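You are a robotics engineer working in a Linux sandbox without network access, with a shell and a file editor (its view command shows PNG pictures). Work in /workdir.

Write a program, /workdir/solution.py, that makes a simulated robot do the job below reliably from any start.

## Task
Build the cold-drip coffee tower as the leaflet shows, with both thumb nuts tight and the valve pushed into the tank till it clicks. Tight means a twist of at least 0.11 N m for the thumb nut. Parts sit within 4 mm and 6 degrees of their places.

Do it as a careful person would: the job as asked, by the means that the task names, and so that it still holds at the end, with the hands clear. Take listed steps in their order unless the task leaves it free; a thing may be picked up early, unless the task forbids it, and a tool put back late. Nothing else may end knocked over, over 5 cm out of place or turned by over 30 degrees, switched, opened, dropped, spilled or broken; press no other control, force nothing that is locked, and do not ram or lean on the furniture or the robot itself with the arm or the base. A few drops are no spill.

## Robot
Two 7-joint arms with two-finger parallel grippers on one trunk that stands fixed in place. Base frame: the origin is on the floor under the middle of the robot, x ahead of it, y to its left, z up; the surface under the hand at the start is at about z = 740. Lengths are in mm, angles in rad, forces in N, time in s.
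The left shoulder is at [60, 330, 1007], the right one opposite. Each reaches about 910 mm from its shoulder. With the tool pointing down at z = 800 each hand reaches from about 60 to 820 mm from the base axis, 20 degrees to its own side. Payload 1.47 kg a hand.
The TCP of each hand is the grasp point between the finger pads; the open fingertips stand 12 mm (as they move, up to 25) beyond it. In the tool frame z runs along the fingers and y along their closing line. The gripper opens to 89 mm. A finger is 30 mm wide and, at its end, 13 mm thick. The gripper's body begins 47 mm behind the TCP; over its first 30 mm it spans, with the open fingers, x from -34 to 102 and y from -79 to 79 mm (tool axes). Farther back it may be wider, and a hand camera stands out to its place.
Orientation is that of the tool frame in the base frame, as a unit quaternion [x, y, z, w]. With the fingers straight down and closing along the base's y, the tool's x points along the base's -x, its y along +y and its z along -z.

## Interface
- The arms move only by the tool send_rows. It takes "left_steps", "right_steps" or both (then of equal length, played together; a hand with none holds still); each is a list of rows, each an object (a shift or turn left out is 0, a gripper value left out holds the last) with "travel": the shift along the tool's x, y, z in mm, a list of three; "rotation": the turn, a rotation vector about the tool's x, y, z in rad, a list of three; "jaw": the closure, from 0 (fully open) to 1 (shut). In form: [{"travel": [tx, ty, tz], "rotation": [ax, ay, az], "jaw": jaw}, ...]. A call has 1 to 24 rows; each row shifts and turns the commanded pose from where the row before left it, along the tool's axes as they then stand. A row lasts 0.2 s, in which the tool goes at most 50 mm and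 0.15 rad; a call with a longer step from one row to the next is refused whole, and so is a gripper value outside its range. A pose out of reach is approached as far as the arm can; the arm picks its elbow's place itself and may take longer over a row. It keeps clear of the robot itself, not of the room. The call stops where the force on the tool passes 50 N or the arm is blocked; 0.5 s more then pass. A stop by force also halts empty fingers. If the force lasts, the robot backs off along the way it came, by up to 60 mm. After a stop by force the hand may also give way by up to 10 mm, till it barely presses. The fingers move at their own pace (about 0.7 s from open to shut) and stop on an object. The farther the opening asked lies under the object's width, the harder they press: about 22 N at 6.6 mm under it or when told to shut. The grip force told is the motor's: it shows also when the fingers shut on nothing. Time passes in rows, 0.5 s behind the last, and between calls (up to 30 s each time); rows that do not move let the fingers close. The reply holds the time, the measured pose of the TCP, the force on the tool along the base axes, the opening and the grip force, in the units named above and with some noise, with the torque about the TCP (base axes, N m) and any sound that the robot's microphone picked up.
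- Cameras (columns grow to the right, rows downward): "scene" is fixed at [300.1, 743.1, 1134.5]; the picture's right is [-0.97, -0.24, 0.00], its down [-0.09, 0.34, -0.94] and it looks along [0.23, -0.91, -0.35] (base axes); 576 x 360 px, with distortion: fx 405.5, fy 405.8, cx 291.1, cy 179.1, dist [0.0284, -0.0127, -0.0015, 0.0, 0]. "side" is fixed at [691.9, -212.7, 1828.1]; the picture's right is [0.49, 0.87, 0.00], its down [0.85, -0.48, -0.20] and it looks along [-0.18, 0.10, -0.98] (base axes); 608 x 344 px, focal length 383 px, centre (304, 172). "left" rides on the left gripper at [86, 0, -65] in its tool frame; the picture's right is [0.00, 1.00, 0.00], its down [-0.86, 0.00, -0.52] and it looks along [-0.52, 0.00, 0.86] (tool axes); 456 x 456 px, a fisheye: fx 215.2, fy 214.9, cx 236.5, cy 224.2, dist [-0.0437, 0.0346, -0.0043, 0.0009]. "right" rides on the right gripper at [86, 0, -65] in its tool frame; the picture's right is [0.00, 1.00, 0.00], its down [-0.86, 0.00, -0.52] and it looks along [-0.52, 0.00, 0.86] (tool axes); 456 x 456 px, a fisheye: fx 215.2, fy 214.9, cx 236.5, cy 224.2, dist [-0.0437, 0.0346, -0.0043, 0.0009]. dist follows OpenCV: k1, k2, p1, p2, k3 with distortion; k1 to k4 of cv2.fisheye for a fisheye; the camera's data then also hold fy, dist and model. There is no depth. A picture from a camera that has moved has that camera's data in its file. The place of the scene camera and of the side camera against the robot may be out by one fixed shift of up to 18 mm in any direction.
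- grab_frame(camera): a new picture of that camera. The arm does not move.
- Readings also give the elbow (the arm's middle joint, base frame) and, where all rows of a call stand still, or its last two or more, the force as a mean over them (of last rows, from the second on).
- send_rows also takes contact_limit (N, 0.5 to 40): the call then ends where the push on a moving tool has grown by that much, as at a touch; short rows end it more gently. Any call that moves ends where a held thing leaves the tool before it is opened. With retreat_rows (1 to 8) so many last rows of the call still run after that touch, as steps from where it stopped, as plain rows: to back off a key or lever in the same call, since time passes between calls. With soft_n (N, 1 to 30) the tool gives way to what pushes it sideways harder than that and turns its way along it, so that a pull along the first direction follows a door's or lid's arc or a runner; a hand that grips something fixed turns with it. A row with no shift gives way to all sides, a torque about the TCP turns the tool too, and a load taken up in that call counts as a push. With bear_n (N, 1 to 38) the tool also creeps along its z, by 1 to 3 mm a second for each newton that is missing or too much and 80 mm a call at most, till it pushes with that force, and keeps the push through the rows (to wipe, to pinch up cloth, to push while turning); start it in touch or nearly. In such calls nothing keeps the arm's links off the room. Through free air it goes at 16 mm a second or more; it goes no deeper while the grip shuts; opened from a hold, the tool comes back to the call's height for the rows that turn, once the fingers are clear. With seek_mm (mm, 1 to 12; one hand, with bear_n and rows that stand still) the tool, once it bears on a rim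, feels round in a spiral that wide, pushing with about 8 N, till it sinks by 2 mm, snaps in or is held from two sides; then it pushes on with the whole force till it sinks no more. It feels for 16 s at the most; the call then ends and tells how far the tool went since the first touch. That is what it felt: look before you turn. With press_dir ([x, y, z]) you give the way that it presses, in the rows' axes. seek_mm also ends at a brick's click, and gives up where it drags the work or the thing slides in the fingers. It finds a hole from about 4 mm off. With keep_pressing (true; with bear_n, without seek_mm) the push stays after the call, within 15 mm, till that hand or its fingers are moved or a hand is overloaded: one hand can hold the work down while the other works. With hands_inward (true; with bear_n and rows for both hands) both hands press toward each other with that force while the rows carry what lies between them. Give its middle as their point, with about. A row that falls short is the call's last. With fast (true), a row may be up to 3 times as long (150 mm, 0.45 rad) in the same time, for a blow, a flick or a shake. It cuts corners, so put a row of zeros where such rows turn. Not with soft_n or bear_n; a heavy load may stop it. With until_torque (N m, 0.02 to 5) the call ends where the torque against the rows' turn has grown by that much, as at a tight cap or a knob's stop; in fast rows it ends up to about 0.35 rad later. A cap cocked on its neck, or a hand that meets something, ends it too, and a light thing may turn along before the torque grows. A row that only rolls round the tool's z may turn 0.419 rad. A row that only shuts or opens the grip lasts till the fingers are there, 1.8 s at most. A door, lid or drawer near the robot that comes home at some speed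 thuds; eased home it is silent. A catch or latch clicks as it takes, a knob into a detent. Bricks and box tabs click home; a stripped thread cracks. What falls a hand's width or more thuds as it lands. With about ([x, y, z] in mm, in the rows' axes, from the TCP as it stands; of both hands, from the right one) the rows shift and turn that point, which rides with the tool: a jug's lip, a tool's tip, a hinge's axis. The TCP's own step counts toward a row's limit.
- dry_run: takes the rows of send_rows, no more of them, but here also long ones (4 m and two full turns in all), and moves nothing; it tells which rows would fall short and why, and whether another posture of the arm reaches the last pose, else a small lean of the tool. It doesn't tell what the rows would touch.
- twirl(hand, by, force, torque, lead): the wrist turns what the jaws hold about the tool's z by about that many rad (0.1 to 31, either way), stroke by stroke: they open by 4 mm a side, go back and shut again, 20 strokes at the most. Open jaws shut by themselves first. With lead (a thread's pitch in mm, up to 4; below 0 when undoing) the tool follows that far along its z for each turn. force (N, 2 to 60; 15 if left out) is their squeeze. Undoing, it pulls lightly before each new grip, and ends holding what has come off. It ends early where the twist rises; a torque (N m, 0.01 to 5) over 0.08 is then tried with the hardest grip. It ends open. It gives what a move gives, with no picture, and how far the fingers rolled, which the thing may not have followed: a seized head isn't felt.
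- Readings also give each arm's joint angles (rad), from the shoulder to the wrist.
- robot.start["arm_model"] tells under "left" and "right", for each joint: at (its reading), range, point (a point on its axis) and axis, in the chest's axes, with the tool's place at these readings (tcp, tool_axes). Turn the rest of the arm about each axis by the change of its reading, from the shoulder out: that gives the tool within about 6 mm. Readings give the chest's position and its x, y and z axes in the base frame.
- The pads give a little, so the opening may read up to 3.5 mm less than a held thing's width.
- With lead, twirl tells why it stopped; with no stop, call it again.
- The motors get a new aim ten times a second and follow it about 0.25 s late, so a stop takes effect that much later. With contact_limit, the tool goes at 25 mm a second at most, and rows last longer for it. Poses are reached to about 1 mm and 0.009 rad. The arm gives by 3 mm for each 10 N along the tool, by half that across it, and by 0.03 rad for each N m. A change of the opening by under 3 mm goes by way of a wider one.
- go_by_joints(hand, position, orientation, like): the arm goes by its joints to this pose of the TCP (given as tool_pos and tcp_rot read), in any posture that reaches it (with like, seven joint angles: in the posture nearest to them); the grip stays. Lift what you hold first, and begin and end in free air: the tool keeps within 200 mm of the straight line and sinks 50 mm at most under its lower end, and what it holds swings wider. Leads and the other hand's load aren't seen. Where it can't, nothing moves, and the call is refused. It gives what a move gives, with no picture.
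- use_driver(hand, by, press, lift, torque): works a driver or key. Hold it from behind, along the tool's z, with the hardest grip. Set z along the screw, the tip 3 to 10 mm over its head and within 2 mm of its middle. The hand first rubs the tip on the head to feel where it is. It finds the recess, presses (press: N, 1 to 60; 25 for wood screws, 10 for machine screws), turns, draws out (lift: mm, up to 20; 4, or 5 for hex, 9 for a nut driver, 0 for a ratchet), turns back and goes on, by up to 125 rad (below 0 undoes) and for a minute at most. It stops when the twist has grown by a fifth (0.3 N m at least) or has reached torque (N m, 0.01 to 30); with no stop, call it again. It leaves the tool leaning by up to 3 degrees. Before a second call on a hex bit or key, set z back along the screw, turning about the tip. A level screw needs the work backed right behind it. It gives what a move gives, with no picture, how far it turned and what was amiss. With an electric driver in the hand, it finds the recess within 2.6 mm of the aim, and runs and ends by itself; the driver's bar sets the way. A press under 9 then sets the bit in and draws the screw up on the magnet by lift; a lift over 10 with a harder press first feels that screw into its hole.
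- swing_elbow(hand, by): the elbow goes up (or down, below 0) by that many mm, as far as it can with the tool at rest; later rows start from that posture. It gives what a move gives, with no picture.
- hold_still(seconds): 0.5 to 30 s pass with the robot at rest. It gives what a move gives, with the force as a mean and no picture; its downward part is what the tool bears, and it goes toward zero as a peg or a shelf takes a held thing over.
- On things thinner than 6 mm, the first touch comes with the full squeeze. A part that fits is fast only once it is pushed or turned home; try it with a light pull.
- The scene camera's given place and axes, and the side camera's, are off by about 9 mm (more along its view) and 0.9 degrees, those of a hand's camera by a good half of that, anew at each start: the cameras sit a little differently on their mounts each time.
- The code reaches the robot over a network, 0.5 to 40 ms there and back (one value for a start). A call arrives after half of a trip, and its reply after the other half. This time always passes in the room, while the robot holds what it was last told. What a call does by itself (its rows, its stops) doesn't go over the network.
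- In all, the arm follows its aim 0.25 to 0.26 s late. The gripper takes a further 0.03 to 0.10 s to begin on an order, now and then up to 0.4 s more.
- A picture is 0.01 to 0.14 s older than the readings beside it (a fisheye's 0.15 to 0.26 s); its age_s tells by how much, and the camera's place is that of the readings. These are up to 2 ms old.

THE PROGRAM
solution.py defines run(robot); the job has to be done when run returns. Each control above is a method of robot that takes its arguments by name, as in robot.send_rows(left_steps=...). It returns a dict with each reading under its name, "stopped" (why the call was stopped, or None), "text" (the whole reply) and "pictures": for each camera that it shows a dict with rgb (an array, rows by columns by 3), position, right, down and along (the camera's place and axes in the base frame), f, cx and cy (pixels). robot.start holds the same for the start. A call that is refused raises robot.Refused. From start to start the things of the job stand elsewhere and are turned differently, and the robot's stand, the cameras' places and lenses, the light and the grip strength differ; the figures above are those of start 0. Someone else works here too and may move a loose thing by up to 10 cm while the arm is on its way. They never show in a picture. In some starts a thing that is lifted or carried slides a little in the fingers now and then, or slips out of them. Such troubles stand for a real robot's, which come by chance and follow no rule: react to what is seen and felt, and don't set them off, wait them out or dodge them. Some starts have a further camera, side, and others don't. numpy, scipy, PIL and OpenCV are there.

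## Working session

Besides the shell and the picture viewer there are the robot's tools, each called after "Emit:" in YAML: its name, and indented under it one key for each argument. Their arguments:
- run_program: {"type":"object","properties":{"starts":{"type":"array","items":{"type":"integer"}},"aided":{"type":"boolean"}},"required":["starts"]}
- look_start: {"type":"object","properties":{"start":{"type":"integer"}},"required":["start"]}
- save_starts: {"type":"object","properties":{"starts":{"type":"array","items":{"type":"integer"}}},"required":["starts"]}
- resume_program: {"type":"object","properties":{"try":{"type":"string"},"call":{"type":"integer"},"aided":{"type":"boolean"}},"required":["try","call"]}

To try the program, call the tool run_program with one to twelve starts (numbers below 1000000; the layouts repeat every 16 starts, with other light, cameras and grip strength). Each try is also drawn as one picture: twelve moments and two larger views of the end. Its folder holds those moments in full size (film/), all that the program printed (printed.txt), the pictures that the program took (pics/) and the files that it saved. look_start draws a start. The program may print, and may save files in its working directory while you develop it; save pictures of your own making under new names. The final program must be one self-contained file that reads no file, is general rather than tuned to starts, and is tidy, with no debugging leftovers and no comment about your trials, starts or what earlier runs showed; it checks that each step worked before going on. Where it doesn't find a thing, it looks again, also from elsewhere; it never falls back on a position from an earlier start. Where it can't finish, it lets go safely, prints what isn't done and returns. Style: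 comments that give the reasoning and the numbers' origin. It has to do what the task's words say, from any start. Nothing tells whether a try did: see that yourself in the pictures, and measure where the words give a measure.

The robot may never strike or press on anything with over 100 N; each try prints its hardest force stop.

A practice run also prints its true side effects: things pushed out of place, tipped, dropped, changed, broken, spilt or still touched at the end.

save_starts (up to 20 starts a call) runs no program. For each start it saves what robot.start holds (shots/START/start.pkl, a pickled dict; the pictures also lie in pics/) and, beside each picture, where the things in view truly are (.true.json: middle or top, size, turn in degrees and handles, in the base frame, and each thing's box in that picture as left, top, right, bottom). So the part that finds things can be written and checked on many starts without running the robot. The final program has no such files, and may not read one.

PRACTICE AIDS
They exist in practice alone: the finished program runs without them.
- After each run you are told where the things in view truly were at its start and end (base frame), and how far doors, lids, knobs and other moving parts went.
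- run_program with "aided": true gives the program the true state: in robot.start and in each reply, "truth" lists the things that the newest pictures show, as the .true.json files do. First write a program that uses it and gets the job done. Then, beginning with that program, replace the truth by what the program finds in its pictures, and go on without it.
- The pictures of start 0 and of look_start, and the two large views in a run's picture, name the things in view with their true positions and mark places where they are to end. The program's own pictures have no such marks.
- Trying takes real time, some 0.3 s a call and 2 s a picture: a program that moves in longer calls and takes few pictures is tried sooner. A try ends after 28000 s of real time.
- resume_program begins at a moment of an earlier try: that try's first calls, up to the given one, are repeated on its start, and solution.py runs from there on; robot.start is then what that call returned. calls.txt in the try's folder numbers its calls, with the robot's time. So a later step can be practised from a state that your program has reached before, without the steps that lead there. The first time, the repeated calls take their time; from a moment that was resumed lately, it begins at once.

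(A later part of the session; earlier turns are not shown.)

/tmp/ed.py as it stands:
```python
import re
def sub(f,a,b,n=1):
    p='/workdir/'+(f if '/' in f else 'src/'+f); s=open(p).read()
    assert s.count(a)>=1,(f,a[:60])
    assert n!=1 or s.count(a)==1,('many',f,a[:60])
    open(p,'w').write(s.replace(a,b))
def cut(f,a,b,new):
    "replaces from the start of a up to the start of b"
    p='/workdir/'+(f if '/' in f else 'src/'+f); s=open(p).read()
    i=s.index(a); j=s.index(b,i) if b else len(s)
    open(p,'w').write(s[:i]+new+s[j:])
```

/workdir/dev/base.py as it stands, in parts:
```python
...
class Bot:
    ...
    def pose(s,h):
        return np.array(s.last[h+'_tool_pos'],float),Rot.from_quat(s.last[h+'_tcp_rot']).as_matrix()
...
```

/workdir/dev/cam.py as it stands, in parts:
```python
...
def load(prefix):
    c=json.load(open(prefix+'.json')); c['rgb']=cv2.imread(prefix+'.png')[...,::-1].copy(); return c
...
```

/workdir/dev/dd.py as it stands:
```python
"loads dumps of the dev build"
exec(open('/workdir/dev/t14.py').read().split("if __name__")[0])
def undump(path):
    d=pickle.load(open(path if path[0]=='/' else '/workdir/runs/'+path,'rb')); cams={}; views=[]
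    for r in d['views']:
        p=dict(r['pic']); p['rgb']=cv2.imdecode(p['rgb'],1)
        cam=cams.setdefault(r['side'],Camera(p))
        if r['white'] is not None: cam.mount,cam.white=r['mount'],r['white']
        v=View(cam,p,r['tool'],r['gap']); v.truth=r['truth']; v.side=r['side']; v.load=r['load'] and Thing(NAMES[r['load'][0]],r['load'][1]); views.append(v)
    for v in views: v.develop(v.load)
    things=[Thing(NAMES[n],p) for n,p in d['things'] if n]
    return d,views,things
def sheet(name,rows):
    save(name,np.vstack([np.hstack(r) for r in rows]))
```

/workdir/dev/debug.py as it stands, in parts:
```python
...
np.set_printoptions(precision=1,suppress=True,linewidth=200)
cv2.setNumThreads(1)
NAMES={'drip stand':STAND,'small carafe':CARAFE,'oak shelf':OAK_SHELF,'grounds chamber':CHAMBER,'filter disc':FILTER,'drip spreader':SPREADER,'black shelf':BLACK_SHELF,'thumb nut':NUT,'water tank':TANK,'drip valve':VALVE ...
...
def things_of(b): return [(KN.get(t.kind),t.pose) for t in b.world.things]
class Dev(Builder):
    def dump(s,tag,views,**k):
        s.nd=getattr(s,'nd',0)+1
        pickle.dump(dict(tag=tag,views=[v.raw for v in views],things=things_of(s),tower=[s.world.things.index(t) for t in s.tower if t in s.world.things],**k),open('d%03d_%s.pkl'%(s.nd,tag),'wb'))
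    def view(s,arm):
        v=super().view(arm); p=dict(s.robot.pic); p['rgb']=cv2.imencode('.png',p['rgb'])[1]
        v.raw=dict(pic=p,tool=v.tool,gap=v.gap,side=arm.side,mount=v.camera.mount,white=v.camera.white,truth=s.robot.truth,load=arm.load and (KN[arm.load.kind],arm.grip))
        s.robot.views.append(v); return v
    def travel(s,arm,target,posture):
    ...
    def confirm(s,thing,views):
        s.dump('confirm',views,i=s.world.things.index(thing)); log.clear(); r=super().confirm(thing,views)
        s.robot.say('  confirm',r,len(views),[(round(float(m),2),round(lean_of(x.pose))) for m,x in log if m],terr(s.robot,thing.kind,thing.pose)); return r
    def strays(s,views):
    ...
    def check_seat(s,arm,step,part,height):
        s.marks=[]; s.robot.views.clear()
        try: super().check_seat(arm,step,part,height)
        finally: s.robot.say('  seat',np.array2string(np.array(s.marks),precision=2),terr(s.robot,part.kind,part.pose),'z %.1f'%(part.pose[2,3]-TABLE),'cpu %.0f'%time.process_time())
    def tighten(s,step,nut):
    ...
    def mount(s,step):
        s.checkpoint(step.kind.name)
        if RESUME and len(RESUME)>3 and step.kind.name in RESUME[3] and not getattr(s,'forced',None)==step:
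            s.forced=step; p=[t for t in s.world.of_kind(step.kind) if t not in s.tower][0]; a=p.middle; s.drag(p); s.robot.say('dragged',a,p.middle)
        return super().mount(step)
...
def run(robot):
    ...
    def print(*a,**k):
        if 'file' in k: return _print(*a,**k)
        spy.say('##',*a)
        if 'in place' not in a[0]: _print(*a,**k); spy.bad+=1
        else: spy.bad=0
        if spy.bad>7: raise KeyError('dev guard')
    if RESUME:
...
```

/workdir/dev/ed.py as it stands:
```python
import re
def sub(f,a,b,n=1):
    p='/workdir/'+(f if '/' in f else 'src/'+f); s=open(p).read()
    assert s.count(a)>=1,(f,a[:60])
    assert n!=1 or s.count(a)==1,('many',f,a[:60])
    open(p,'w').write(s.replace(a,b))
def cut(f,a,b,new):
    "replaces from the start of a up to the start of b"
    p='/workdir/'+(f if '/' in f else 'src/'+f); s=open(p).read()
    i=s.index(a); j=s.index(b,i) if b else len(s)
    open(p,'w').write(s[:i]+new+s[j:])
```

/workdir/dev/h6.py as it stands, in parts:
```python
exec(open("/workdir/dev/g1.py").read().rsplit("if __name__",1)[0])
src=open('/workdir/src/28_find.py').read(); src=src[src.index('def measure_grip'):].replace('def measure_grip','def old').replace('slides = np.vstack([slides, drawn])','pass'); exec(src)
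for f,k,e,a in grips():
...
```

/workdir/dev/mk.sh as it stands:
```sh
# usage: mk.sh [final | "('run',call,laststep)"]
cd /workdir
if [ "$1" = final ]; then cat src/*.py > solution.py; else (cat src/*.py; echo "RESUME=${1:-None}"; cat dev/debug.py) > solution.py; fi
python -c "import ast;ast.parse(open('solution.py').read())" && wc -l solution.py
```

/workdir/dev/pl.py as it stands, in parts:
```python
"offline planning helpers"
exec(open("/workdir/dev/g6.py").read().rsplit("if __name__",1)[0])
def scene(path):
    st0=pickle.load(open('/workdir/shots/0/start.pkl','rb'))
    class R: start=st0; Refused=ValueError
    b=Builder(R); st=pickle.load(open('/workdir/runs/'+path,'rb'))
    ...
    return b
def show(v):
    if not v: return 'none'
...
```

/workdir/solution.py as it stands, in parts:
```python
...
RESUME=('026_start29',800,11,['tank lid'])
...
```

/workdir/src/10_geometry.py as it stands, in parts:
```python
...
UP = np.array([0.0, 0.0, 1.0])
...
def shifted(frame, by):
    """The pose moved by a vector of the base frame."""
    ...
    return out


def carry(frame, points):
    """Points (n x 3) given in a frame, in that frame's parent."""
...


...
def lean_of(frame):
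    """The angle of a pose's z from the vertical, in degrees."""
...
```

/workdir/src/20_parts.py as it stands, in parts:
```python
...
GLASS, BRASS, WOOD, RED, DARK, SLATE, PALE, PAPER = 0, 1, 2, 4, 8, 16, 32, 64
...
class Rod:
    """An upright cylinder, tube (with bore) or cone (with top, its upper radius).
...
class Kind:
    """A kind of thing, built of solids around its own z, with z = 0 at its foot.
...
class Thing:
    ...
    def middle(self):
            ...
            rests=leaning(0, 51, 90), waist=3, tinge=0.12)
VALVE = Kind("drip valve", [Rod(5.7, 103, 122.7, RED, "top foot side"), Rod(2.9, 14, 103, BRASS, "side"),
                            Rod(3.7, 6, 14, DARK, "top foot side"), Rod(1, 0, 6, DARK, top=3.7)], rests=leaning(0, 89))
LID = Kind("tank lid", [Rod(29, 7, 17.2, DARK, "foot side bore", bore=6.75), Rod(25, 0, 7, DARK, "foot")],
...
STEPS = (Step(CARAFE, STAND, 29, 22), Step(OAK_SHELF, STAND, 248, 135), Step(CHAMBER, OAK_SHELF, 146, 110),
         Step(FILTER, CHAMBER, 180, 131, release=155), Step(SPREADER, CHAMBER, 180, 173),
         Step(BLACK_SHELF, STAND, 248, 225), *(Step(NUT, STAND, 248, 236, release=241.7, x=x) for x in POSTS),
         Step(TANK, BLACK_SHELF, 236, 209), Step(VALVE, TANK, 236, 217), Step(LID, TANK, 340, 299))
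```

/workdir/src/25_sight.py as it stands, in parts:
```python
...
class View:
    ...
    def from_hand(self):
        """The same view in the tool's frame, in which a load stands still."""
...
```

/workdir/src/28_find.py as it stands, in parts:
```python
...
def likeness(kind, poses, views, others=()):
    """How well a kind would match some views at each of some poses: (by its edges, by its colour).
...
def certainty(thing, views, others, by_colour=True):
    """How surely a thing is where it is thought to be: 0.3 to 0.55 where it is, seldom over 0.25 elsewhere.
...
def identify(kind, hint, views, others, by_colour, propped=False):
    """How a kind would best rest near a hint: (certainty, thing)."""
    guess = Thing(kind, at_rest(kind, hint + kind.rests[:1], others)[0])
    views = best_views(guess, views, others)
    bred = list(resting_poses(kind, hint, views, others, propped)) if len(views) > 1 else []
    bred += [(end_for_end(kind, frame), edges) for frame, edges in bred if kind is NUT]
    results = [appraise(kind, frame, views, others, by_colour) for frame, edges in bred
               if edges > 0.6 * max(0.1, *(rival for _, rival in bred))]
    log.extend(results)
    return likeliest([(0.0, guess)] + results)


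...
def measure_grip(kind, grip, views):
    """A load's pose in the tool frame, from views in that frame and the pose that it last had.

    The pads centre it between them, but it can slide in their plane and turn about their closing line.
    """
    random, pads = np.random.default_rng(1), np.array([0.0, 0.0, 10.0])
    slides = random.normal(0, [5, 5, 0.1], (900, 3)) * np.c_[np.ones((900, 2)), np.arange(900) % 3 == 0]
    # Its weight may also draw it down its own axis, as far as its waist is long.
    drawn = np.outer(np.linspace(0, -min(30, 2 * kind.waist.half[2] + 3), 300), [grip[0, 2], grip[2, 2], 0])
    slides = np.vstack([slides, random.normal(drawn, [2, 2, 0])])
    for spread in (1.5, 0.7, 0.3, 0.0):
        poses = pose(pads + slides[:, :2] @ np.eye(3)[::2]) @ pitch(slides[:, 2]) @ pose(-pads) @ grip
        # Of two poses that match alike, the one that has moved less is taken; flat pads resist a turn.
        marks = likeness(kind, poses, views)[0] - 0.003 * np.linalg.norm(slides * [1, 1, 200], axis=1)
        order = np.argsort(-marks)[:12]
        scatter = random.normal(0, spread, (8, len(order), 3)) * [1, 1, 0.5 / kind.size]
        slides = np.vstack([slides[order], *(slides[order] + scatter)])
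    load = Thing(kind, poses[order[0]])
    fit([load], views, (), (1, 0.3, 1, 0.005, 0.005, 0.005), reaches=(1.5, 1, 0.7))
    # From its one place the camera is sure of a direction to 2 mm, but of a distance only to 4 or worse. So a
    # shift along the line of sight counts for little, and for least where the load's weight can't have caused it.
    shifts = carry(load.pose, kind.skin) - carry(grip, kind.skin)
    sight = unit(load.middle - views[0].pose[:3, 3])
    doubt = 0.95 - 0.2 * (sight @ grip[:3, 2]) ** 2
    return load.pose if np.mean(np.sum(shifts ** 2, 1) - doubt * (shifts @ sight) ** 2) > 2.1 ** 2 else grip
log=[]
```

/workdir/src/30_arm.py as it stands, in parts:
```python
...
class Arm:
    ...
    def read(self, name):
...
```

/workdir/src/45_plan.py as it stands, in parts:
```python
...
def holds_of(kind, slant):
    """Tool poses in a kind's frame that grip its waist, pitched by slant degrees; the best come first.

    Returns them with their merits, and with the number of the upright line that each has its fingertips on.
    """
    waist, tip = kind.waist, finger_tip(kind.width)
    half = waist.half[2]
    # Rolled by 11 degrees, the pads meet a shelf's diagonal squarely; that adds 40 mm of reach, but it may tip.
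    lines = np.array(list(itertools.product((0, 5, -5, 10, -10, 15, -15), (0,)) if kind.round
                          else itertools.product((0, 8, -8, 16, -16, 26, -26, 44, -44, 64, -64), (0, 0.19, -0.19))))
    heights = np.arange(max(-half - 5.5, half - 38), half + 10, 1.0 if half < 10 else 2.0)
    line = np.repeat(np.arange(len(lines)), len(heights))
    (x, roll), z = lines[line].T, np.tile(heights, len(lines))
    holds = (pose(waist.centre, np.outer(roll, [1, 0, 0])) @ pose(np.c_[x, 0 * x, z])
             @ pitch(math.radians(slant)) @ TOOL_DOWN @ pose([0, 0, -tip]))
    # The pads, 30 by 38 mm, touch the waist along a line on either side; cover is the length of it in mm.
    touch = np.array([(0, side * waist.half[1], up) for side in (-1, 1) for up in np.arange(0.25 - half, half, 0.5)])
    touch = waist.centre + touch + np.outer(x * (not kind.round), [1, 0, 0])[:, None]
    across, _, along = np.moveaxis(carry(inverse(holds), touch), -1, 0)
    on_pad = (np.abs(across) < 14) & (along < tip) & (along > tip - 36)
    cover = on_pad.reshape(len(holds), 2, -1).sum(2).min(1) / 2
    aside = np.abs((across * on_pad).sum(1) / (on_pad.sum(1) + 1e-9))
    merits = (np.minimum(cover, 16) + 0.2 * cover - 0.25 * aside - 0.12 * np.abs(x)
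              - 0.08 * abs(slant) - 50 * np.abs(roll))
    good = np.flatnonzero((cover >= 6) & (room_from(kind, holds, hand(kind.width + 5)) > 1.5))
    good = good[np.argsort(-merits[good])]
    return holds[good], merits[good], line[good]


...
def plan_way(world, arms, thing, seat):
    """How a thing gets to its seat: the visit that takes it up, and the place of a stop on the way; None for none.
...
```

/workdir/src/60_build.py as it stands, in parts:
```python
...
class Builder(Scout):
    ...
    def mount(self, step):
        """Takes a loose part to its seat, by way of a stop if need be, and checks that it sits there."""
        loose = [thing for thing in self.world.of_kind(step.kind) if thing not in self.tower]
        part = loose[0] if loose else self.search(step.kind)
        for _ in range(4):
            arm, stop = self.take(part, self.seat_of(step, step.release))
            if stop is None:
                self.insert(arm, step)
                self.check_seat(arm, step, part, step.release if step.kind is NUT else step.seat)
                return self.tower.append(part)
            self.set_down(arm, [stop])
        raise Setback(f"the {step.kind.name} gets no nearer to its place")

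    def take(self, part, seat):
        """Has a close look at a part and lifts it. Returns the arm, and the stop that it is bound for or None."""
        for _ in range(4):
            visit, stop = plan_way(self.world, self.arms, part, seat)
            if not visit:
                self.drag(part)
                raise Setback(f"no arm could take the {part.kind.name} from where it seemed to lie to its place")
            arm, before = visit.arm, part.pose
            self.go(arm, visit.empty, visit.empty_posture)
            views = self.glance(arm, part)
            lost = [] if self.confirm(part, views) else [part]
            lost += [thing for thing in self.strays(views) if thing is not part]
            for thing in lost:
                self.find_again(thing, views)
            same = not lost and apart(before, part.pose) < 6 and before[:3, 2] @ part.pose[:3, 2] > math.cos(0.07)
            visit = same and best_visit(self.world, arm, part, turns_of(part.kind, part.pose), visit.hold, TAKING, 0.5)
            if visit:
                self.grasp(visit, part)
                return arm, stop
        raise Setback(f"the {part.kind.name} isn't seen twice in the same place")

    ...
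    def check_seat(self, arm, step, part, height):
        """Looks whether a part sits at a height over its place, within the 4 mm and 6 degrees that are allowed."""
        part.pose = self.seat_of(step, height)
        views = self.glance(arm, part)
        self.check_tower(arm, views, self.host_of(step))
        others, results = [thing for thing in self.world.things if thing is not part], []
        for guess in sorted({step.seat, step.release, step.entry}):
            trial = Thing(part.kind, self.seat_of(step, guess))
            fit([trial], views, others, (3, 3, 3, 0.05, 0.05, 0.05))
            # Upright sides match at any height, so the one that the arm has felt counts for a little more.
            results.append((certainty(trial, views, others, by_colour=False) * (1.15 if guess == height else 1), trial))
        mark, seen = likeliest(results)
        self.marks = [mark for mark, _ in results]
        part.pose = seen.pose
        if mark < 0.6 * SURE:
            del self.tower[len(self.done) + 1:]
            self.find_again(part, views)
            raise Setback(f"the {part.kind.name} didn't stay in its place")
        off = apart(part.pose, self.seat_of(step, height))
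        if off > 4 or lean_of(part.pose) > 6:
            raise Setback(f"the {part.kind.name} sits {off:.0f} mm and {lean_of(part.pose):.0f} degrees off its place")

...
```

```bash
cd /workdir; export OMP_NUM_THREADS=1 OPENBLAS_NUM_THREADS=1; cat > /tmp/t7.py <<'EOF'
exec(open("/workdir/dev/g1.py").read().rsplit("if __name__",1)[0])
G=[g for g in pickle.load(open('/tmp/G.pkl','rb')) if g[1]=='drip valve' and np.linalg.norm(g[2])<1.3 and abs(g[3])<1.5]
D=[]
for f,k,e,a in G:
    d,views,things=undump(f)
    if len(views)==3: D.append(([v.from_hand() for v in views],shifted(views[0].load.pose,-e*[1,0,1])))
print(len(D))
def mk(p):
    k0,k1,r,c0,c1,cr,t0=p
    return Kind('v',[Rod(r,k0,k1,RED,'top foot side'),Rod(2.9,c1,k0,BRASS,'side'),Rod(cr,c0,c1,DARK,'top foot side'),Rod(1,0,c0,DARK,top=cr)])
def score(p): k=mk(p); return np.mean([likeness(k,np.array([shifted(g,[0,y,0]) for y in (-.4,0,.4)]),vs)[0].max() for vs,g in D])
p=np.array([103,122.7,5.7,6,14,3.7,0]); print(score(p))
for i,ds in [(0,[-1,0,1,2,3]),(1,[-2,-1.5,-1,-.5,0,.5]),(2,[-.6,-.3,0,.3]),(3,[-4,-2,0,2,4]),(4,[-4,-2,0,2,4,6]),(5,[-.6,-.3,0,.3,.6])]:
    s=[score(p+np.eye(7)[i]*d) for d in ds]; print(i,ds,np.round(s,3).tolist()); p=p+np.eye(7)[i]*ds[int(np.argmax(s))]
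print(p)
EOF
python /tmp/t7.py
```

```text
23Traceback (most recent call last):
  File "/tmp/t7.py", line 12, in <module>
    p=np.array([103,122.7,5.7,6,14,3.7,0]); print(score(p))
                                                  ~~~~~^^^
  File "/tmp/t7.py", line 11, in score
    def score(p): k=mk(p); return np.mean([likeness(k,np.array([shifted(g,[0,y,0]) for y in (-.4,0,.4)]),vs)[0].max() for vs,g in D])
                    ~~^^^
  File "/tmp/t7.py", line 10, in mk
    return Kind('v',[Rod(r,k0,k1,RED,'top foot side'),Rod(2.9,c1,k0,BRASS,'side'),Rod(cr,c0,c1,DARK,'top foot side'),Rod(1,0,c0,DARK,top=cr)])
                     ~~~^^^^^^^^^^^^^^^^^^^^^^^^^^^^^
  File "/workdir/src/20_parts.py", line 37, in __init__
    spots = [np.c_[around * (radius + top) / 2 + self.centre, around]] * (high - low > 5)
            ~~~~~~~~~~~~~~~~~~~~~~~~~~~~~~~~~~~~~~~~~~~~~~~~~~~~~~~~~~~^~~~~~~~~~~~~~~~~~
TypeError: can't multiply sequence by non-int of type 'numpy.bool'
```

```bash
cd /workdir; export OMP_NUM_THREADS=1 OPENBLAS_NUM_THREADS=1; sed -i 's/k0,k1,r,c0,c1,cr,t0=p/k0,k1,r,c0,c1,cr,t0=p.tolist()/' /tmp/t7.py; python /tmp/t7.py
```

```text
23
0.31153491663444366
0 [-1, 0, 1, 2, 3] [0.304, 0.312, 0.313, 0.306, 0.295]
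1 [-2, -1.5, -1, -0.5, 0, 0.5] [0.302, 0.309, 0.314, 0.315, 0.313, 0.308]
2 [-0.6, -0.3, 0, 0.3] [0.309, 0.309, 0.315, 0.317]
3 [-4, -2, 0, 2, 4] [0.319, 0.326, 0.317, 0.316, 0.308]
4 [-4, -2, 0, 2, 4, 6] [0.314, 0.315, 0.326, 0.329, 0.325, 0.311]
5 [-0.6, -0.3, 0, 0.3, 0.6] [0.324, 0.33, 0.329, 0.314, 0.298]
[104.  122.2   6.    4.   16.    3.4   0. ]
```

```bash
cd /workdir; export OMP_NUM_THREADS=1 OPENBLAS_NUM_THREADS=1; cat > dev/h5.py <<'EOF'
exec(open("/workdir/dev/g1.py").read().rsplit("if __name__",1)[0])
R={}; G=pickle.load(open('/tmp/G.pkl','rb')); kinds={k.name:k for k in NAMES.values()}
for f,k,e,a in G[int(sys.argv[1])::2]:
    k=kinds[k]
    if '021_start26' in f or abs(a)>10: continue
    if np.linalg.norm(e)<2.8 and k.width>30 and hash(f[14:33])%1==0 and len(R.get(k.name,[]))>11: continue
    d,views,things=undump(f); g=views[0].load.pose; vs=[v.from_hand() for v in views]; m=measure_grip(k,g,vs)
    now=carry(m,k.middle[None])[0]-carry(g,k.middle[None])[0]+e
    if np.linalg.norm(e)>2.8 or np.linalg.norm(now)>2.8: print(f[14:33],k.name,len(vs),'prior',e,'now',now)
    else: R.setdefault(k.name,[]).append(np.linalg.norm(now))
print({n:(len(r),round(float(np.mean(r)),2)) for n,r in R.items()})
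EOF
cat > /tmp/e.py <<'EOF'
exec(open('/workdir/dev/ed.py').read())
sub('28_find.py','''    drawn = np.outer(np.linspace(0, -min(30, 2 * kind.waist.half[2] + 3), 300), [grip[0, 2], grip[2, 2], 0])
    slides = np.vstack([slides, random.normal(drawn, [2, 2, 0])])
''','''    axis = np.array([grip[0, 2], grip[2, 2], 0])
    drawn = np.outer(np.linspace(0, -min(30, 2 * kind.waist.half[2] + 3), 300), axis)
    slides = np.vstack([slides, random.normal(drawn, [2, 2, 0])])
    # Of two poses that match alike, the one that has moved less is taken. Flat pads resist a turn, and nothing
    # pulls sideways; the thinner a load is, the less its picture can say against that.
    weights = 0.003 * np.array([axis, np.cross(axis, UP) * (1 + 45 / kind.width), 200 * UP]).T
''')
sub('28_find.py','''        # Of two poses that match alike, the one that has moved less is taken; flat pads resist a turn.
        marks = likeness(kind, poses, views)[0] - 0.003 * np.linalg.norm(slides * [1, 1, 200], axis=1)
''','''        marks = likeness(kind, poses, views)[0] - np.linalg.norm(slides @ weights, axis=1)
''')
sub('20_parts.py','''Rod(5.7, 103, 122.7, RED, "top foot side"), Rod(2.9, 14, 103, BRASS, "side"),
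                            Rod(3.7, 6, 14, DARK, "top foot side"), Rod(1, 0, 6, DARK, top=3.7)]''','''Rod(5.8, 103.5, 122.4, RED, "top foot side"), Rod(2.9, 15, 103.5, BRASS, "side"),
                            Rod(3.5, 4.5, 15, DARK, "top foot side"), Rod(1, 0, 4.5, DARK, top=3.5)]''')
EOF
(timeout 550 python dev/h5.py 0 > /tmp/o0 & timeout 550 python dev/h5.py 1 > /tmp/o1; wait); cat /tmp/o0 /tmp/o1 | sort > /tmp/before; python /tmp/e.py;  (timeout 250 python dev/h5.py 0 > /tmp/o0 & timeout 250 python dev/h5.py 1 > /tmp/o1; wait); cat /tmp/o0 /tmp/o1 | sort > /tmp/after; cat /tmp/before; echo; diff /tmp/before /tmp/after | grep '^>'
```

```text
021_start19/d013_gr grounds chamber 3 prior [-1.95 -0.18 -3.36] now [ 0.   -0.09 -1.21]
021_start23/d066_gr drip valve 1 prior [-1.27 -0.12 -6.48] now [-0.15  0.11 -4.54]
021_start23/d071_gr drip valve 1 prior [-4.2   0.64 -0.18] now [-1.72  0.69 -6.72]
021_start25/d021_gr drip spreader 1 prior [ 0.45 -0.1   4.95] now [-1.7  -0.09  1.99]
022_start16/d034_gr thumb nut 1 prior [ 0.54 -0.14 -1.24] now [-2.97 -0.08  2.58]
022_start23/d046_gr drip valve 3 prior [1.39 0.49 0.6 ] now [ 4.11  0.93 -4.97]
022_start25/d009_gr oak shelf 3 prior [-0.71  0.1  -2.71] now [ 0.35  0.79 -0.68]
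023_start17/d040_gr black shelf 3 prior [ 0.21 -0.13 -5.7 ] now [ 0.25  0.07 -0.78]
023_start17/d060_gr drip valve 3 prior [-0.18  0.21  1.36] now [ 1.19  0.45 -5.83]
023_start20/d008_gr carafe 3 prior [ -0.95  -0.08 -22.6 ] now [-2.11  0.5   1.99]
023_start20/d010_gr carafe 1 prior [  3.86   0.03 -18.15] now [-0.02  0.12 -9.44]
023_start20/d032_gr black shelf 3 prior [ 1.03  0.19 -4.27] now [-1.15  0.43  0.37]
023_start21/d042_gr water tank 3 prior [  0.22   0.57 -19.95] now [ 1.19  0.33 -1.49]
023_start21/d046_gr drip valve 3 prior [ 0.05 -0.01  0.4 ] now [ 2.62 -0.05 -7.14]
023_start22/d033_gr thumb nut 3 prior [-0.72  0.29 -1.39] now [-4.9   0.35  4.97]
023_start22/d038_gr water tank 3 prior [ 0.13 -0.31 -6.25] now [-0.83  0.13  0.51]
023_start29/d004_gr carafe 3 prior [ 0.07  0.06 -5.31] now [-0.47  0.15  0.81]
023_start30/d012_gr grounds chamber 3 prior [-0.14  0.4   0.2 ] now [-3.63  0.58  4.7 ]
023_start35/d041_gr thumb nut 1 prior [-3.74 -0.12  2.3 ] now [-3.74 -0.12  2.3 ]
023_start41/d024_gr black shelf 3 prior [ 0.5  -0.02 -6.2 ] now [ 0.18 -0.06 -0.81]
026_start20/d019_gr filter disc 3 prior [ 0.16 -0.55  0.4 ] now [ 1.26 -0.48  3.74]
026_start20/d027_gr black shelf 3 prior [-1.34 -0.   -5.1 ] now [-0.17 -0.21 -0.5 ]
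026_start29/d004_gr carafe 3 prior [  5.74   0.61 -15.13] now [ 0.31  0.62 -0.33]
026_start29/d020_gr drip spreader 3 prior [0.99 0.05 4.75] now [ 1.61  0.42 -1.69]
026_start29/d031_gr black shelf 3 prior [ 0.03 -0.33 -4.57] now [ 0.16  0.03 -0.56]
026_start32/d016_gr filter disc 3 prior [-0.14 -0.05 -3.6 ] now [1.18 0.12 0.04]
026_start35/d024_gr black shelf 3 prior [-2.13  0.19 -5.41] now [-2.05  0.36  3.73]
026_start35/d043_gr drip valve 3 prior [1.08 0.22 0.25] now [-2.68  0.36  3.9 ]
026_start40/d049_gr drip valve 3 prior [ 1.4   1.   -2.79] now [ 1.4   1.   -2.79]
026_start42/d024_gr black shelf 3 prior [-0.88 -0.14 -3.7 ] now [-0.7  -0.45 -0.4 ]
028_start29/d025_gr drip valve 3 prior [-0.16 -0.11  1.63] now [-8.1  -0.13  7.43]
028_start29/d027_gr drip valve 1 prior [-8.26 -0.52  6.92] now [-5.1  -0.44  5.45]
{'carafe': (12, 0.7), 'grounds chamber': (12, 0.59), 'drip spreader': (12, 0.97), 'thumb nut': (36, 0.82), 'oak shelf': (12, 0.95), 'filter disc': (18, 0.82), 'black shelf': (12, 0.93), 'drip valve': (11, 0.59), 'water tank': (11, 0.78), 'tank lid': (12, 0.73)}
{'oak shelf': (12, 1.0), 'filter disc': (15, 0.84), 'black shelf': (12, 0.78), 'thumb nut': (36, 0.79), 'carafe': (12, 0.75), 'drip spreader': (12, 0.87), 'water tank': (12, 0.64), 'grounds chamber': (12, 0.91), 'drip valve': (9, 0.81), 'tank lid': (12, 0.73)}

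> 021_start19/d013_gr grounds chamber 3 prior [-1.95 -0.18 -3.36] now [ 0.17 -0.08 -1.37]
> 021_start23/d066_gr drip valve 1 prior [-1.27 -0.12 -6.48] now [-1.27 -0.12 -6.48]
> 021_start23/d071_gr drip valve 1 prior [-4.2   0.64 -0.18] now [-6.98  0.72  4.24]
> 021_start25/d021_gr drip spreader 1 prior [ 0.45 -0.1   4.95] now [-2.01 -0.13  2.21]
> 022_start16/d034_gr thumb nut 1 prior [ 0.54 -0.14 -1.24] now [-3.25 -0.06  2.69]
> 022_start25/d009_gr oak shelf 3 prior [-0.71  0.1  -2.71] now [-0.41  0.33  0.79]
> 023_start17/d060_gr drip valve 3 prior [-0.18  0.21  1.36] now [ 1.75  0.37 -5.66]
> 023_start20/d008_gr carafe 3 prior [ -0.95  -0.08 -22.6 ] now [-1.96  0.51  1.82]
> 023_start20/d032_gr black shelf 3 prior [ 1.03  0.19 -4.27] now [-0.83  0.5   0.39]
> 023_start21/d042_gr water tank 3 prior [  0.22   0.57 -19.95] now [ 1.61  0.37 -2.22]
> 023_start21/d046_gr drip valve 3 prior [ 0.05 -0.01  0.4 ] now [ 0.08 -0.11 -3.85]
> 023_start22/d033_gr thumb nut 3 prior [-0.72  0.29 -1.39] now [-5.28  0.35  5.19]
> 023_start22/d038_gr water tank 3 prior [ 0.13 -0.31 -6.25] now [-0.96  0.09  0.64]
> 023_start29/d004_gr carafe 3 prior [ 0.07  0.06 -5.31] now [-0.43  0.15  0.76]
> 026_start20/d019_gr filter disc 3 prior [ 0.16 -0.55  0.4 ] now [ 0.45 -0.46  5.4 ]
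> 026_start20/d027_gr black shelf 3 prior [-1.34 -0.   -5.1 ] now [-0.17 -0.2  -0.5 ]
> 026_start29/d004_gr carafe 3 prior [  5.74   0.61 -15.13] now [-0.23  0.57 -0.07]
> 026_start29/d020_gr drip spreader 3 prior [0.99 0.05 4.75] now [ 1.64  0.43 -1.67]
> 026_start32/d016_gr filter disc 3 prior [-0.14 -0.05 -3.6 ] now [0.76 0.13 0.68]
> 026_start37/d046_gr thumb nut 3 prior [-1.68 -0.18 -0.73] now [-1.38 -0.19  2.94]
> 028_start29/d027_gr drip valve 1 prior [-8.26 -0.52  6.92] now [-11.75  -0.43   6.72]
> {'carafe': (12, 0.7), 'grounds chamber': (12, 0.59), 'drip spreader': (12, 0.97), 'thumb nut': (35, 0.79), 'oak shelf': (12, 0.95), 'filter disc': (18, 0.82), 'black shelf': (12, 0.93), 'drip valve': (12, 0.82), 'water tank': (11, 0.78), 'tank lid': (12, 0.73)}
> {'oak shelf': (12, 1.03), 'filter disc': (15, 0.84), 'black shelf': (12, 0.78), 'thumb nut': (36, 0.79), 'carafe': (12, 0.75), 'drip spreader': (12, 0.87), 'water tank': (12, 0.64), 'grounds chamber': (12, 0.91), 'drip valve': (11, 0.92), 'tank lid': (12, 0.73)}
```

```bash
cd /workdir; export OMP_NUM_THREADS=1 OPENBLAS_NUM_THREADS=1; cat > /tmp/t8.py <<'EOF'
exec(open("/workdir/dev/pl.py").read())
for run in ['026_start32','026_start35','026_start42','026_start44']:
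    fs=[l.split()[0] for l in open('/workdir/runs/'+run+'/log.txt') if '== carafe' in l]
    b=scene('%s/state%s.pkl'%(run,fs[0])); w=b.world
    for part in w.things:
        if part.kind.round and (lean_of(part.pose)>40 or run[-2:]=='42'):
            step=[s for s in STEPS if s.kind is part.kind][0]; seat=pose(carry(b.tower[0].pose,np.array([[step.x,0,step.release]]))[0])
            t0=time.time(); v,stop=plan_way(w,b.arms,part,seat); print(run,part.kind.name,round(lean_of(part.pose)),show(v)[:88],stop is not None and lean_of(stop),'%.0fs'%(time.time()-t0),flush=True)
EOF
timeout 280 python /tmp/t8.py; cat > /tmp/e.py <<'EOF'
exec(open('/workdir/dev/ed.py').read())
sub('45_plan.py','''    aside = np.abs((across * on_pad).sum(1) / (on_pad.sum(1) + 1e-9))
    merits = (np.minimum(cover, 16) + 0.2 * cover - 0.25 * aside - 0.12 * np.abs(x)
              - 0.08 * abs(slant) - 50 * np.abs(roll))''','''    aside, depth = ((part * on_pad).sum(1) / (on_pad.sum(1) + 1e-9) for part in (across, tip - along))
    merits = (np.minimum(cover, 16) + 0.2 * cover + 0.6 * np.minimum(depth, 9) - 0.25 * np.abs(aside)
              - 0.12 * np.abs(x) - 0.08 * abs(slant) - 50 * np.abs(roll))''')
sub('45_plan.py','''itertools.product((0, 5, -5, 10, -10, 15, -15), (0,))''','''itertools.product((0, 5, -5, 9, -9, 15, -15), (0,))''')
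EOF
python /tmp/e.py; echo; timeout 280 python /tmp/t8.py
```

```text
026_start32 thumb nut 89 left slant -60 roll 0 hold [-16.56   0.    16.95] cost -10.0 merit 13.1 stretch 491 q [- False 15s
026_start35 thumb nut 88 left slant -45 roll 0 hold [-17.61   0.    17.11] cost -7.0 merit 13.5 stretch 434 q [-0 False 14s
026_start42 drip valve 0 none False 6s
026_start42 thumb nut 22 left slant -0 roll 0 hold [-0.   0.  26.4] cost -9.3 merit 16.8 stretch 202 q [ 0.42 -0. False 2s
026_start42 thumb nut 31 left slant -0 roll 0 hold [-0.   0.  26.4] cost -7.6 merit 16.8 stretch 340 q [-0.31  0. False 1s
026_start42 grounds chamber 72 right slant -30 roll 0 hold [-6.93  0.   68.66] cost -9.4 merit 17.9 stretch 581 q [-0.6 False 3s
026_start42 carafe 0 right slant -0 roll 0 hold [-0.   0.  58.6] cost -10.3 merit 23.2 stretch 380 q [-0.02   False 1s
026_start42 water tank 0 left slant 75 roll 0 hold [ 5.38  0.   64.76] cost -5.1 merit 14.0 stretch 629 q [ 0.39  False 9s
026_start42 tank lid 0 none False 28s
026_start42 drip spreader 0 right slant -0 roll 0 hold [-0.    0.   25.16] cost -10.3 merit 12.6 stretch 565 q [-0.3 False 1s
026_start42 filter disc 0 right slant -0 roll 0 hold [-0.    0.   44.41] cost -10.3 merit 15.6 stretch 453 q [ 0.0 False 1s
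026_start44 grounds chamber 71 right slant -90 roll 0 hold [-18.86   0.    58.  ] cost -7.7 merit 13.2 stretch 565 q [  False 4s

026_start32 thumb nut 89 left slant -45 roll 0 hold [-17.61   0.    13.11] cost -8.3 merit 18.0 stretch 511 q [-0 False 14s
026_start35 thumb nut 88 left slant -45 roll 0 hold [-17.61   0.    13.11] cost -7.0 merit 18.0 stretch 432 q [-0 False 16s
026_start42 drip valve 0 none False 8s
026_start42 thumb nut 22 left slant -0 roll 0 hold [-0.   0.  26.4] cost -9.3 merit 21.0 stretch 202 q [ 0.42 -0. False 2s
026_start42 thumb nut 31 left slant -0 roll 0 hold [-0.   0.  26.4] cost -7.6 merit 21.0 stretch 340 q [-0.31  0. False 1s
026_start42 grounds chamber 72 right slant -30 roll 0 hold [-6.93  0.   68.66] cost -9.4 merit 23.3 stretch 581 q [-0.6 False 4s
026_start42 carafe 0 right slant -0 roll 0 hold [-0.   0.  58.6] cost -10.3 merit 28.6 stretch 380 q [-0.02   False 1s
026_start42 water tank 0 left slant 75 roll 0 hold [11.38  0.   64.76] cost -5.2 merit 20.1 stretch 627 q [ 0.38  False 11s
026_start42 tank lid 0 none False 29s
026_start42 drip spreader 0 right slant -0 roll 0 hold [-0.    0.   25.16] cost -10.3 merit 18.0 stretch 565 q [-0.3 False 1s
026_start42 filter disc 0 right slant -0 roll 0 hold [-0.    0.   44.41] cost -10.3 merit 21.0 stretch 453 q [ 0.0 False 1s
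026_start44 grounds chamber 71 right slant 75 roll 0 hold [14.04  0.   62.17] cost -7.0 merit 19.2 stretch 617 q [-0.12 False 4s
```

```bash
cd /workdir; export OMP_NUM_THREADS=1 OPENBLAS_NUM_THREADS=1; cat > /tmp/e.py <<'EOF'
exec(open('/workdir/dev/ed.py').read())
sub('60_build.py','''        for _ in range(4):
            visit, stop = plan_way(''','''        earlier = []
        for _ in range(4):
            visit, stop = plan_way(''')
sub('60_build.py','''            lost = [] if self.confirm(part, views) else [part]
''','''            # From one side alone a short cylinder that lies looks much like one that stands, so the views add up.
            lost = [] if self.confirm(part, views + earlier) else [part]
            earlier = [] if lost else views + earlier[:3]
''')
sub('28_find.py','''    log.extend(results)
''','')
sub('28_find.py','''log=[]
''','')
sub('60_build.py','''        self.marks = [mark for mark, _ in results]
''','')
sub('dev/debug.py','''class Dev(Builder):''','''log=[]; _appraise=appraise
def appraise(*a,**k):
    r=_appraise(*a,**k); log.append(r); return r
class Dev(Builder):''')
sub('dev/debug.py',"""'  seat',np.array2string(np.array(s.marks),precision=2),""","""'  seat','c %.2f'%certainty(part,s.robot.views[:3],s.world.things,False),""")
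sub('dev/debug.py',"""for m,x in log if m]""","""for m,x in log[:8] if m]""")
sub('dev/debug.py',"""        if RESUME and len(RESUME)>3 and step.kind.name in RESUME[3] and""","""        if FORCE and step.kind.name in FORCE and""")
sub('dev/debug.py',"""cv2.setNumThreads(1)""","""cv2.setNumThreads(1); FORCE=RESUME[3] if RESUME and len(RESUME)>3 else None""")
sub('dev/debug.py',"if spy.bad>7:","if spy.bad>12:")
EOF
python /tmp/e.py; tail -3 src/28_find.py; grep -n "log" dev/t14.py dev/dd.py dev/g6.py | head; head -5 dev/t14.py; grep -n "== " runs/026_start42/log.txt | head -4; bash dev/mk.sh "('026_start42',$(grep '== carafe' runs/026_start42/log.txt | cut -d' ' -f1),1,['carafe'])"; tail -c 300 src/28_find.py
```

```text
    sight = unit(load.middle - views[0].pose[:3, 3])
    doubt = 0.95 - 0.2 * (sight @ grip[:3, 2]) ** 2
    return load.pose if np.mean(np.sum(shifts ** 2, 1) - doubt * (shifts @ sight) ** 2) > 2.1 ** 2 else grip
dev/t14.py:25:        t0=time.time(); log.clear(); 
dev/t14.py:28:        found.append(th); c=[m for m,x in log if x is th][0]; col=likeness(k,th.pose[None],best_views(th,views,found),found[:-1])[1][0]
dev/t14.py:29:        false=max([0]+[m for m,x in log if err(x,T)[0]>40])
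dev/t14.py:30:        out.append((k.name,f,time.time()-t0,c,*err(th,T)[:2],false,col,max([0]+[m/c for m,x in log if err(x,T)[0]<40 and abs(err(x,T)[1])>10])))
dev/g6.py:13:    log.clear(); t0=time.time(); m,s=find_close(th,views,[t for t in things if t is not th]); e,tilt=terr(s,views); e=np.linalg.norm(e); a=abs(lean_of(s.pose)-tilt)
dev/g6.py:15:    if there and (e>1.8 or a>3 or m<.28) or not there and m>.2: print(f[14:33],th.kind.name,'there' if there else 'gone','m %.2f e %.1f tilt %.0f/%d'%(m,e,lean_of(s.pose),tilt),[(round(float(m),2),round(lean_of(x.pose))) for m,x in log])
exec(open('/workdir/dev/data.py').read())
def err(th,T):
    c=[x for x in T if x.kind is th.kind]; 
    if not c: return 999,0,None
    if th.kind.round:
23:111 211 == reach
24:111 211 == carafe
34:149 276 == reach
35:149 276 == oak shelf
2275 solution.py
n't have caused it.
    shifts = carry(load.pose, kind.skin) - carry(grip, kind.skin)
    sight = unit(load.middle - views[0].pose[:3, 3])
    doubt = 0.95 - 0.2 * (sight @ grip[:3, 2]) ** 2
    return load.pose if np.mean(np.sum(shifts ** 2, 1) - doubt * (shifts @ sight) ** 2) > 2.1 ** 2 else grip
```

```bash
cd /workdir; bash dev/mk.sh "('026_start42',111,7,['drip spreader','thumb nut'])"
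```

```text
2275 solution.py
```

Emit:
resume_program:
  try: "026_start42"
  call: 111
  aided: true

```text
start 42: the program ran to its end; ended at 1029 s after 424 calls; force stops 0; side effects: none; picture: runs/029_start42/film.png
truly, at the start (base frame, mm): drip stand middle [468.0, -52.0, 864.0], turned 86.0 degrees; small carafe middle [514.0, -331.0, 785.0], turned 174.0 degrees; oak shelf middle [540.0, 195.0, 765.0], turned -90.0 degrees; grounds chamber middle [562.0, -485.0, 764.0], turned 28.0 degrees; filter disc middle [587.0, -299.0, 767.0], turned 99.0 degrees; drip spreader middle [684.0, -479.0, 748.0], turned 49.0 degrees; black shelf middle [635.0, 195.0, 765.0], turned -90.0 degrees; water tank middle [619.0, -205.0, 796.0], turned -28.0 degrees; tank lid middle [445.0, 176.0, 756.0], turned 69.0 degrees; thumb nut middle [450.0, 323.0, 754.0], turned -173.0 degrees; thumb nut middle [353.0, 134.0, 753.0], turned 69.0 degrees; drip valve middle [594.0, -363.0, 809.0], turned -87.0 degrees; glassware board middle [530.0, -306.0, 762.0], turned -87.0 degrees; shelf board middle [525.0, 195.0, 750.0], turned -90.0 degrees; tower leaflet middle [819.0, -69.0, 873.0], turned -89.0 degrees
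truly, at the end (base frame, mm): drip stand middle [466.0, -51.0, 864.0], turned 87.0 degrees; small carafe middle [467.0, -51.0, 799.0], turned -170.0 degrees; oak shelf middle [467.0, -50.0, 880.0], turned -93.0 degrees; grounds chamber middle [467.0, -50.0, 885.0], turned 165.0 degrees; filter disc middle [467.0, -50.0, 890.0], turned 100.0 degrees; drip spreader middle [467.0, -50.0, 921.0], turned 50.0 degrees; black shelf middle [466.0, -50.0, 970.0], turned -93.0 degrees; water tank middle [619.0, -205.0, 796.0], turned -28.0 degrees; tank lid middle [445.0, 176.0, 756.0], turned 69.0 degrees; thumb nut middle [476.0, 362.0, 749.0], turned 121.0 degrees; thumb nut middle [470.0, 15.0, 985.0], turned -2.0 degrees; drip valve middle [594.0, -363.0, 809.0], turned -87.0 degrees
Looking for the drip spreader again.
Looking for the thumb nut again.
Setback: the thumb nut has left the fingers.
Looking for the thumb nut again.
Not done: thumb nut, water tank, drip valve, tank lid.
sim 1029 real 1237 cpu 74
```

```bash
cd /workdir; grep -v -e astray -e adopt runs/029_start42/log.txt | awk '/== drip spr/{f=1} f' | cut -c1-200
```

```text
271 476 == drip spreader
280 491   confirm True 3 [(0.48, 0), (0.49, 0), (0.49, 0)] err [ 0.4 -0.1  0.6] tilt 0/0
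284 497   met stopped in row 3 (right hand): the force on the tool changed by as much as was asked; the  [1.5 0.4 6.3] [0.1 0.1 0.1] F [-0.3, 0.7, -0.1] [-0.02, 0.0, 0.03] gap 0.0 way 3
295 511 ## Looking for the drip spreader again.
314 541   found again drip spreader [ 678. -456.  749.] err [-0.8  0.2  0.6] tilt 0/0
314 541 dragged [ 684.  -479.4  748.6] [ 678.2 -455.8  748.6]
323 557   confirm True 3 [(0.44, 0), (0.45, 1), (0.46, 0), (0.25, 180)] err [-1.   0.3  0.6] tilt 0/0
323 557   grasp right slant -0 roll 0 hold [-0.   0.  25.2] cost -10.8 [-0.2  0.8  0.1  1.4 -0.1  1.   1.2]
328 564   held gap 41.6
338 581   grip change [0. 0. 0.] [0. 0. 0.] c 0.13 err [-0.7  0.6 -0.4] tilt 0/0 | prior err [-0.7  0.6 -0.4] tilt 0/0
338 581   tower True 3  c 0.49 err [-0.1  0.2  0. ] tilt 0/0 yaw 0.1 | host err [ 0.2 -0.1 -0.1] tilt 0/0
341 586   let go: off plan [ 0.6 -0.  -0.2] pokes [172.8]
352 600   tower True 3  c 0.45 err [-0.2 -0.   0. ] tilt 0/0 yaw 0.1 | host err [-0.  -0.6 -0.1] tilt 0/0
352 600   seat c 0.47 err [-0.5 -0.   1.1] tilt 0/0 z 173.4 cpu 46
352 600 == black shelf
363 621   confirm True 3 [(0.41, 0), (0.42, 0), (0.42, 0)] err [0.4 0.7 0.5] tilt 0/0 yaw 0.1
363 621   grasp left slant -0 roll 0 hold [-0.   0.  15.7] cost -10.1 [ 0.1  0.6  0.   1.7 -0.   0.8 -2.2]
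368 630   held gap 57.8
378 645   grip change [ 0.4 -0.3  3.5] [-0.  -0.2 -0.1] c 0.44 err [ 0.9 -0.1  4.5] tilt 0/0 yaw 0.0 | prior err [0.5 0.3 8. ] tilt 0/0 yaw -0.1
378 645   tower True 3  c 0.43 err [0.6 0.8 0. ] tilt 0/0 yaw 0.3 | host err [0.6 0.8 0. ] tilt 0/0 yaw 0.3
381 651   let go: off plan [-0.6  0.5  4.9] pokes [229.9]
392 663   tower True 3  c 0.30 err [0.9 0.7 0. ] tilt 0/0 yaw 0.2 | host err [0.9 0.7 0. ] tilt 0/0 yaw 0.2
392 663   seat c 0.38 err [0.2 0.4 0.7] tilt 0/0 yaw 0.3 z 225.2 cpu 57
392 663 == thumb nut
401 682   confirm True 3 [(0.43, 22), (0.43, 22), (0.46, 21), (0.26, 158)] err [0.5 0.7 0.2] tilt 22/21
405 689   met stopped in row 3 (left hand): the force on the tool changed by as much as was asked; the c [-0.   0.1  6.2] [0.2 0.1 0.1] F [-1.1, 0.8, 0.2] [0.04, 0.03, 0.01] gap 0.0 way 3
416 703 ## Looking for the thumb nut again.
416 703   found again thumb nut [351. 132. 753.] err [ 0.4  0.4 -0.4] tilt 21/21
416 703 dragged [353.6 134.5 753.5] [351.4 132.4 752.6]
426 724   confirm True 3 [(0.5, 30), (0.5, 30), (0.51, 30), (0.31, 90), (0.29, 150), (0.24, 89)] err [0.6 0.5 0. ] tilt 30/30
426 724   grasp left slant -0 roll 0 hold [-0.   0.  26.4] cost -9.1 [ 0.1  0.1 -0.3  2.4  0.7  0.9  1.6]
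431 733   held gap 24.9
432 734     send_rows stopped in row 2 (left hand): the held thing left the tool; the commanded pose is now the measured one
432 734 ## Setback: the thumb nut has left the fingers.
434 736 ## Looking for the thumb nut again.
452 759   found again thumb nut [477. 363. 749.] err [0.8 0.7 0.1] tilt 180/180
473 795   tower True 6  c 0.50 err [-0.1  0.5  0. ] tilt 0/0 yaw 0.1 | host err [-0.1  0.5  0. ] tilt 0/0 yaw 0.1
473 795 == thumb nut
482 809   confirm True 3 [(0.42, 20), (0.42, 20), (0.43, 19), (0.22, 91), (0.24, 160), (0.29, 90)] err [-0.7 -0.  -0.5] tilt 20/21
482 809   grasp right slant -0 roll 0 hold [-0.   0.  27.4] cost -10.1 [ 1.   0.4 -0.   2.1 -0.6  0.5 -1. ]
487 819   held gap 24.6
496 833   grip change [0. 0. 0.] [0. 0. 0.] c 0.33 err [-0.2  0.7  0.4] tilt 0/1 | prior err [-0.2  0.7  0.4] tilt 0/1
496 833   tower True 3  c 0.42 err [ 0.   0.6 -0. ] tilt 0/0 yaw 0.3 | host err [ 0.   0.6 -0. ] tilt 0/0 yaw 0.3
500 839   felt grip [0. 0. 0.] [248.1]
503 843   let go: off plan [0.3 0.2 0.3] pokes [242.0]
514 856   tower True 3  c 0.44 err [-0.2  0.8 -0. ] tilt 0/0 yaw 0.2 | host err [-0.2  0.8 -0. ] tilt 0/0 yaw 0.2
514 856   seat c 0.40 err [-0.2  0.6 -0.3] tilt 1/0 z 241.6 cpu 72
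514 856 == tighten
518 914     twirl fingers rolled: 14.992
520 966     twirl fingers rolled: 14.992
522 1012     twirl fingers rolled: 8.116
522 1012     twirl stopped: the twist at the wrist rose to the torque asked for
532 1023   tower True 3  c 0.46 err [ 0.3 -0.1  0. ] tilt 0/0 yaw -0.1 | host err [ 0.3 -0.1  0. ] tilt 0/0 yaw -0.1
532 1023   seat c 0.40 err [ 0.  -0.3  0.4] tilt 1/0 z 236.3 cpu 73
532 1023   nut err [ 0.  -0.3  0.4] tilt 1/0 z 236.3
535 1029 ## Not done: thumb nut, water tank, drip valve, tank lid.
```

```bash
cd /workdir; ls; wc -l src/*.py; cat dev/mk.sh; ls runs | tail -5
```

```text
dev
pics
runs
shots
solution.py
src
start0
view
   112 src/10_geometry.py
   239 src/20_parts.py
   199 src/25_sight.py
    65 src/27_fit.py
   314 src/28_find.py
   217 src/30_arm.py
   126 src/40_world.py
   203 src/45_plan.py
   252 src/50_scout.py
   415 src/60_build.py
  2142 total
# usage: mk.sh [final | "('run',call,laststep)"]
cd /workdir
if [ "$1" = final ]; then cat src/*.py > solution.py; else (cat src/*.py; echo "RESUME=${1:-None}"; cat dev/debug.py) > solution.py; fi
python -c "import ast;ast.parse(open('solution.py').read())" && wc -l solution.py
026_start45
026_start52
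027_start20
028_start29
029_start42
```

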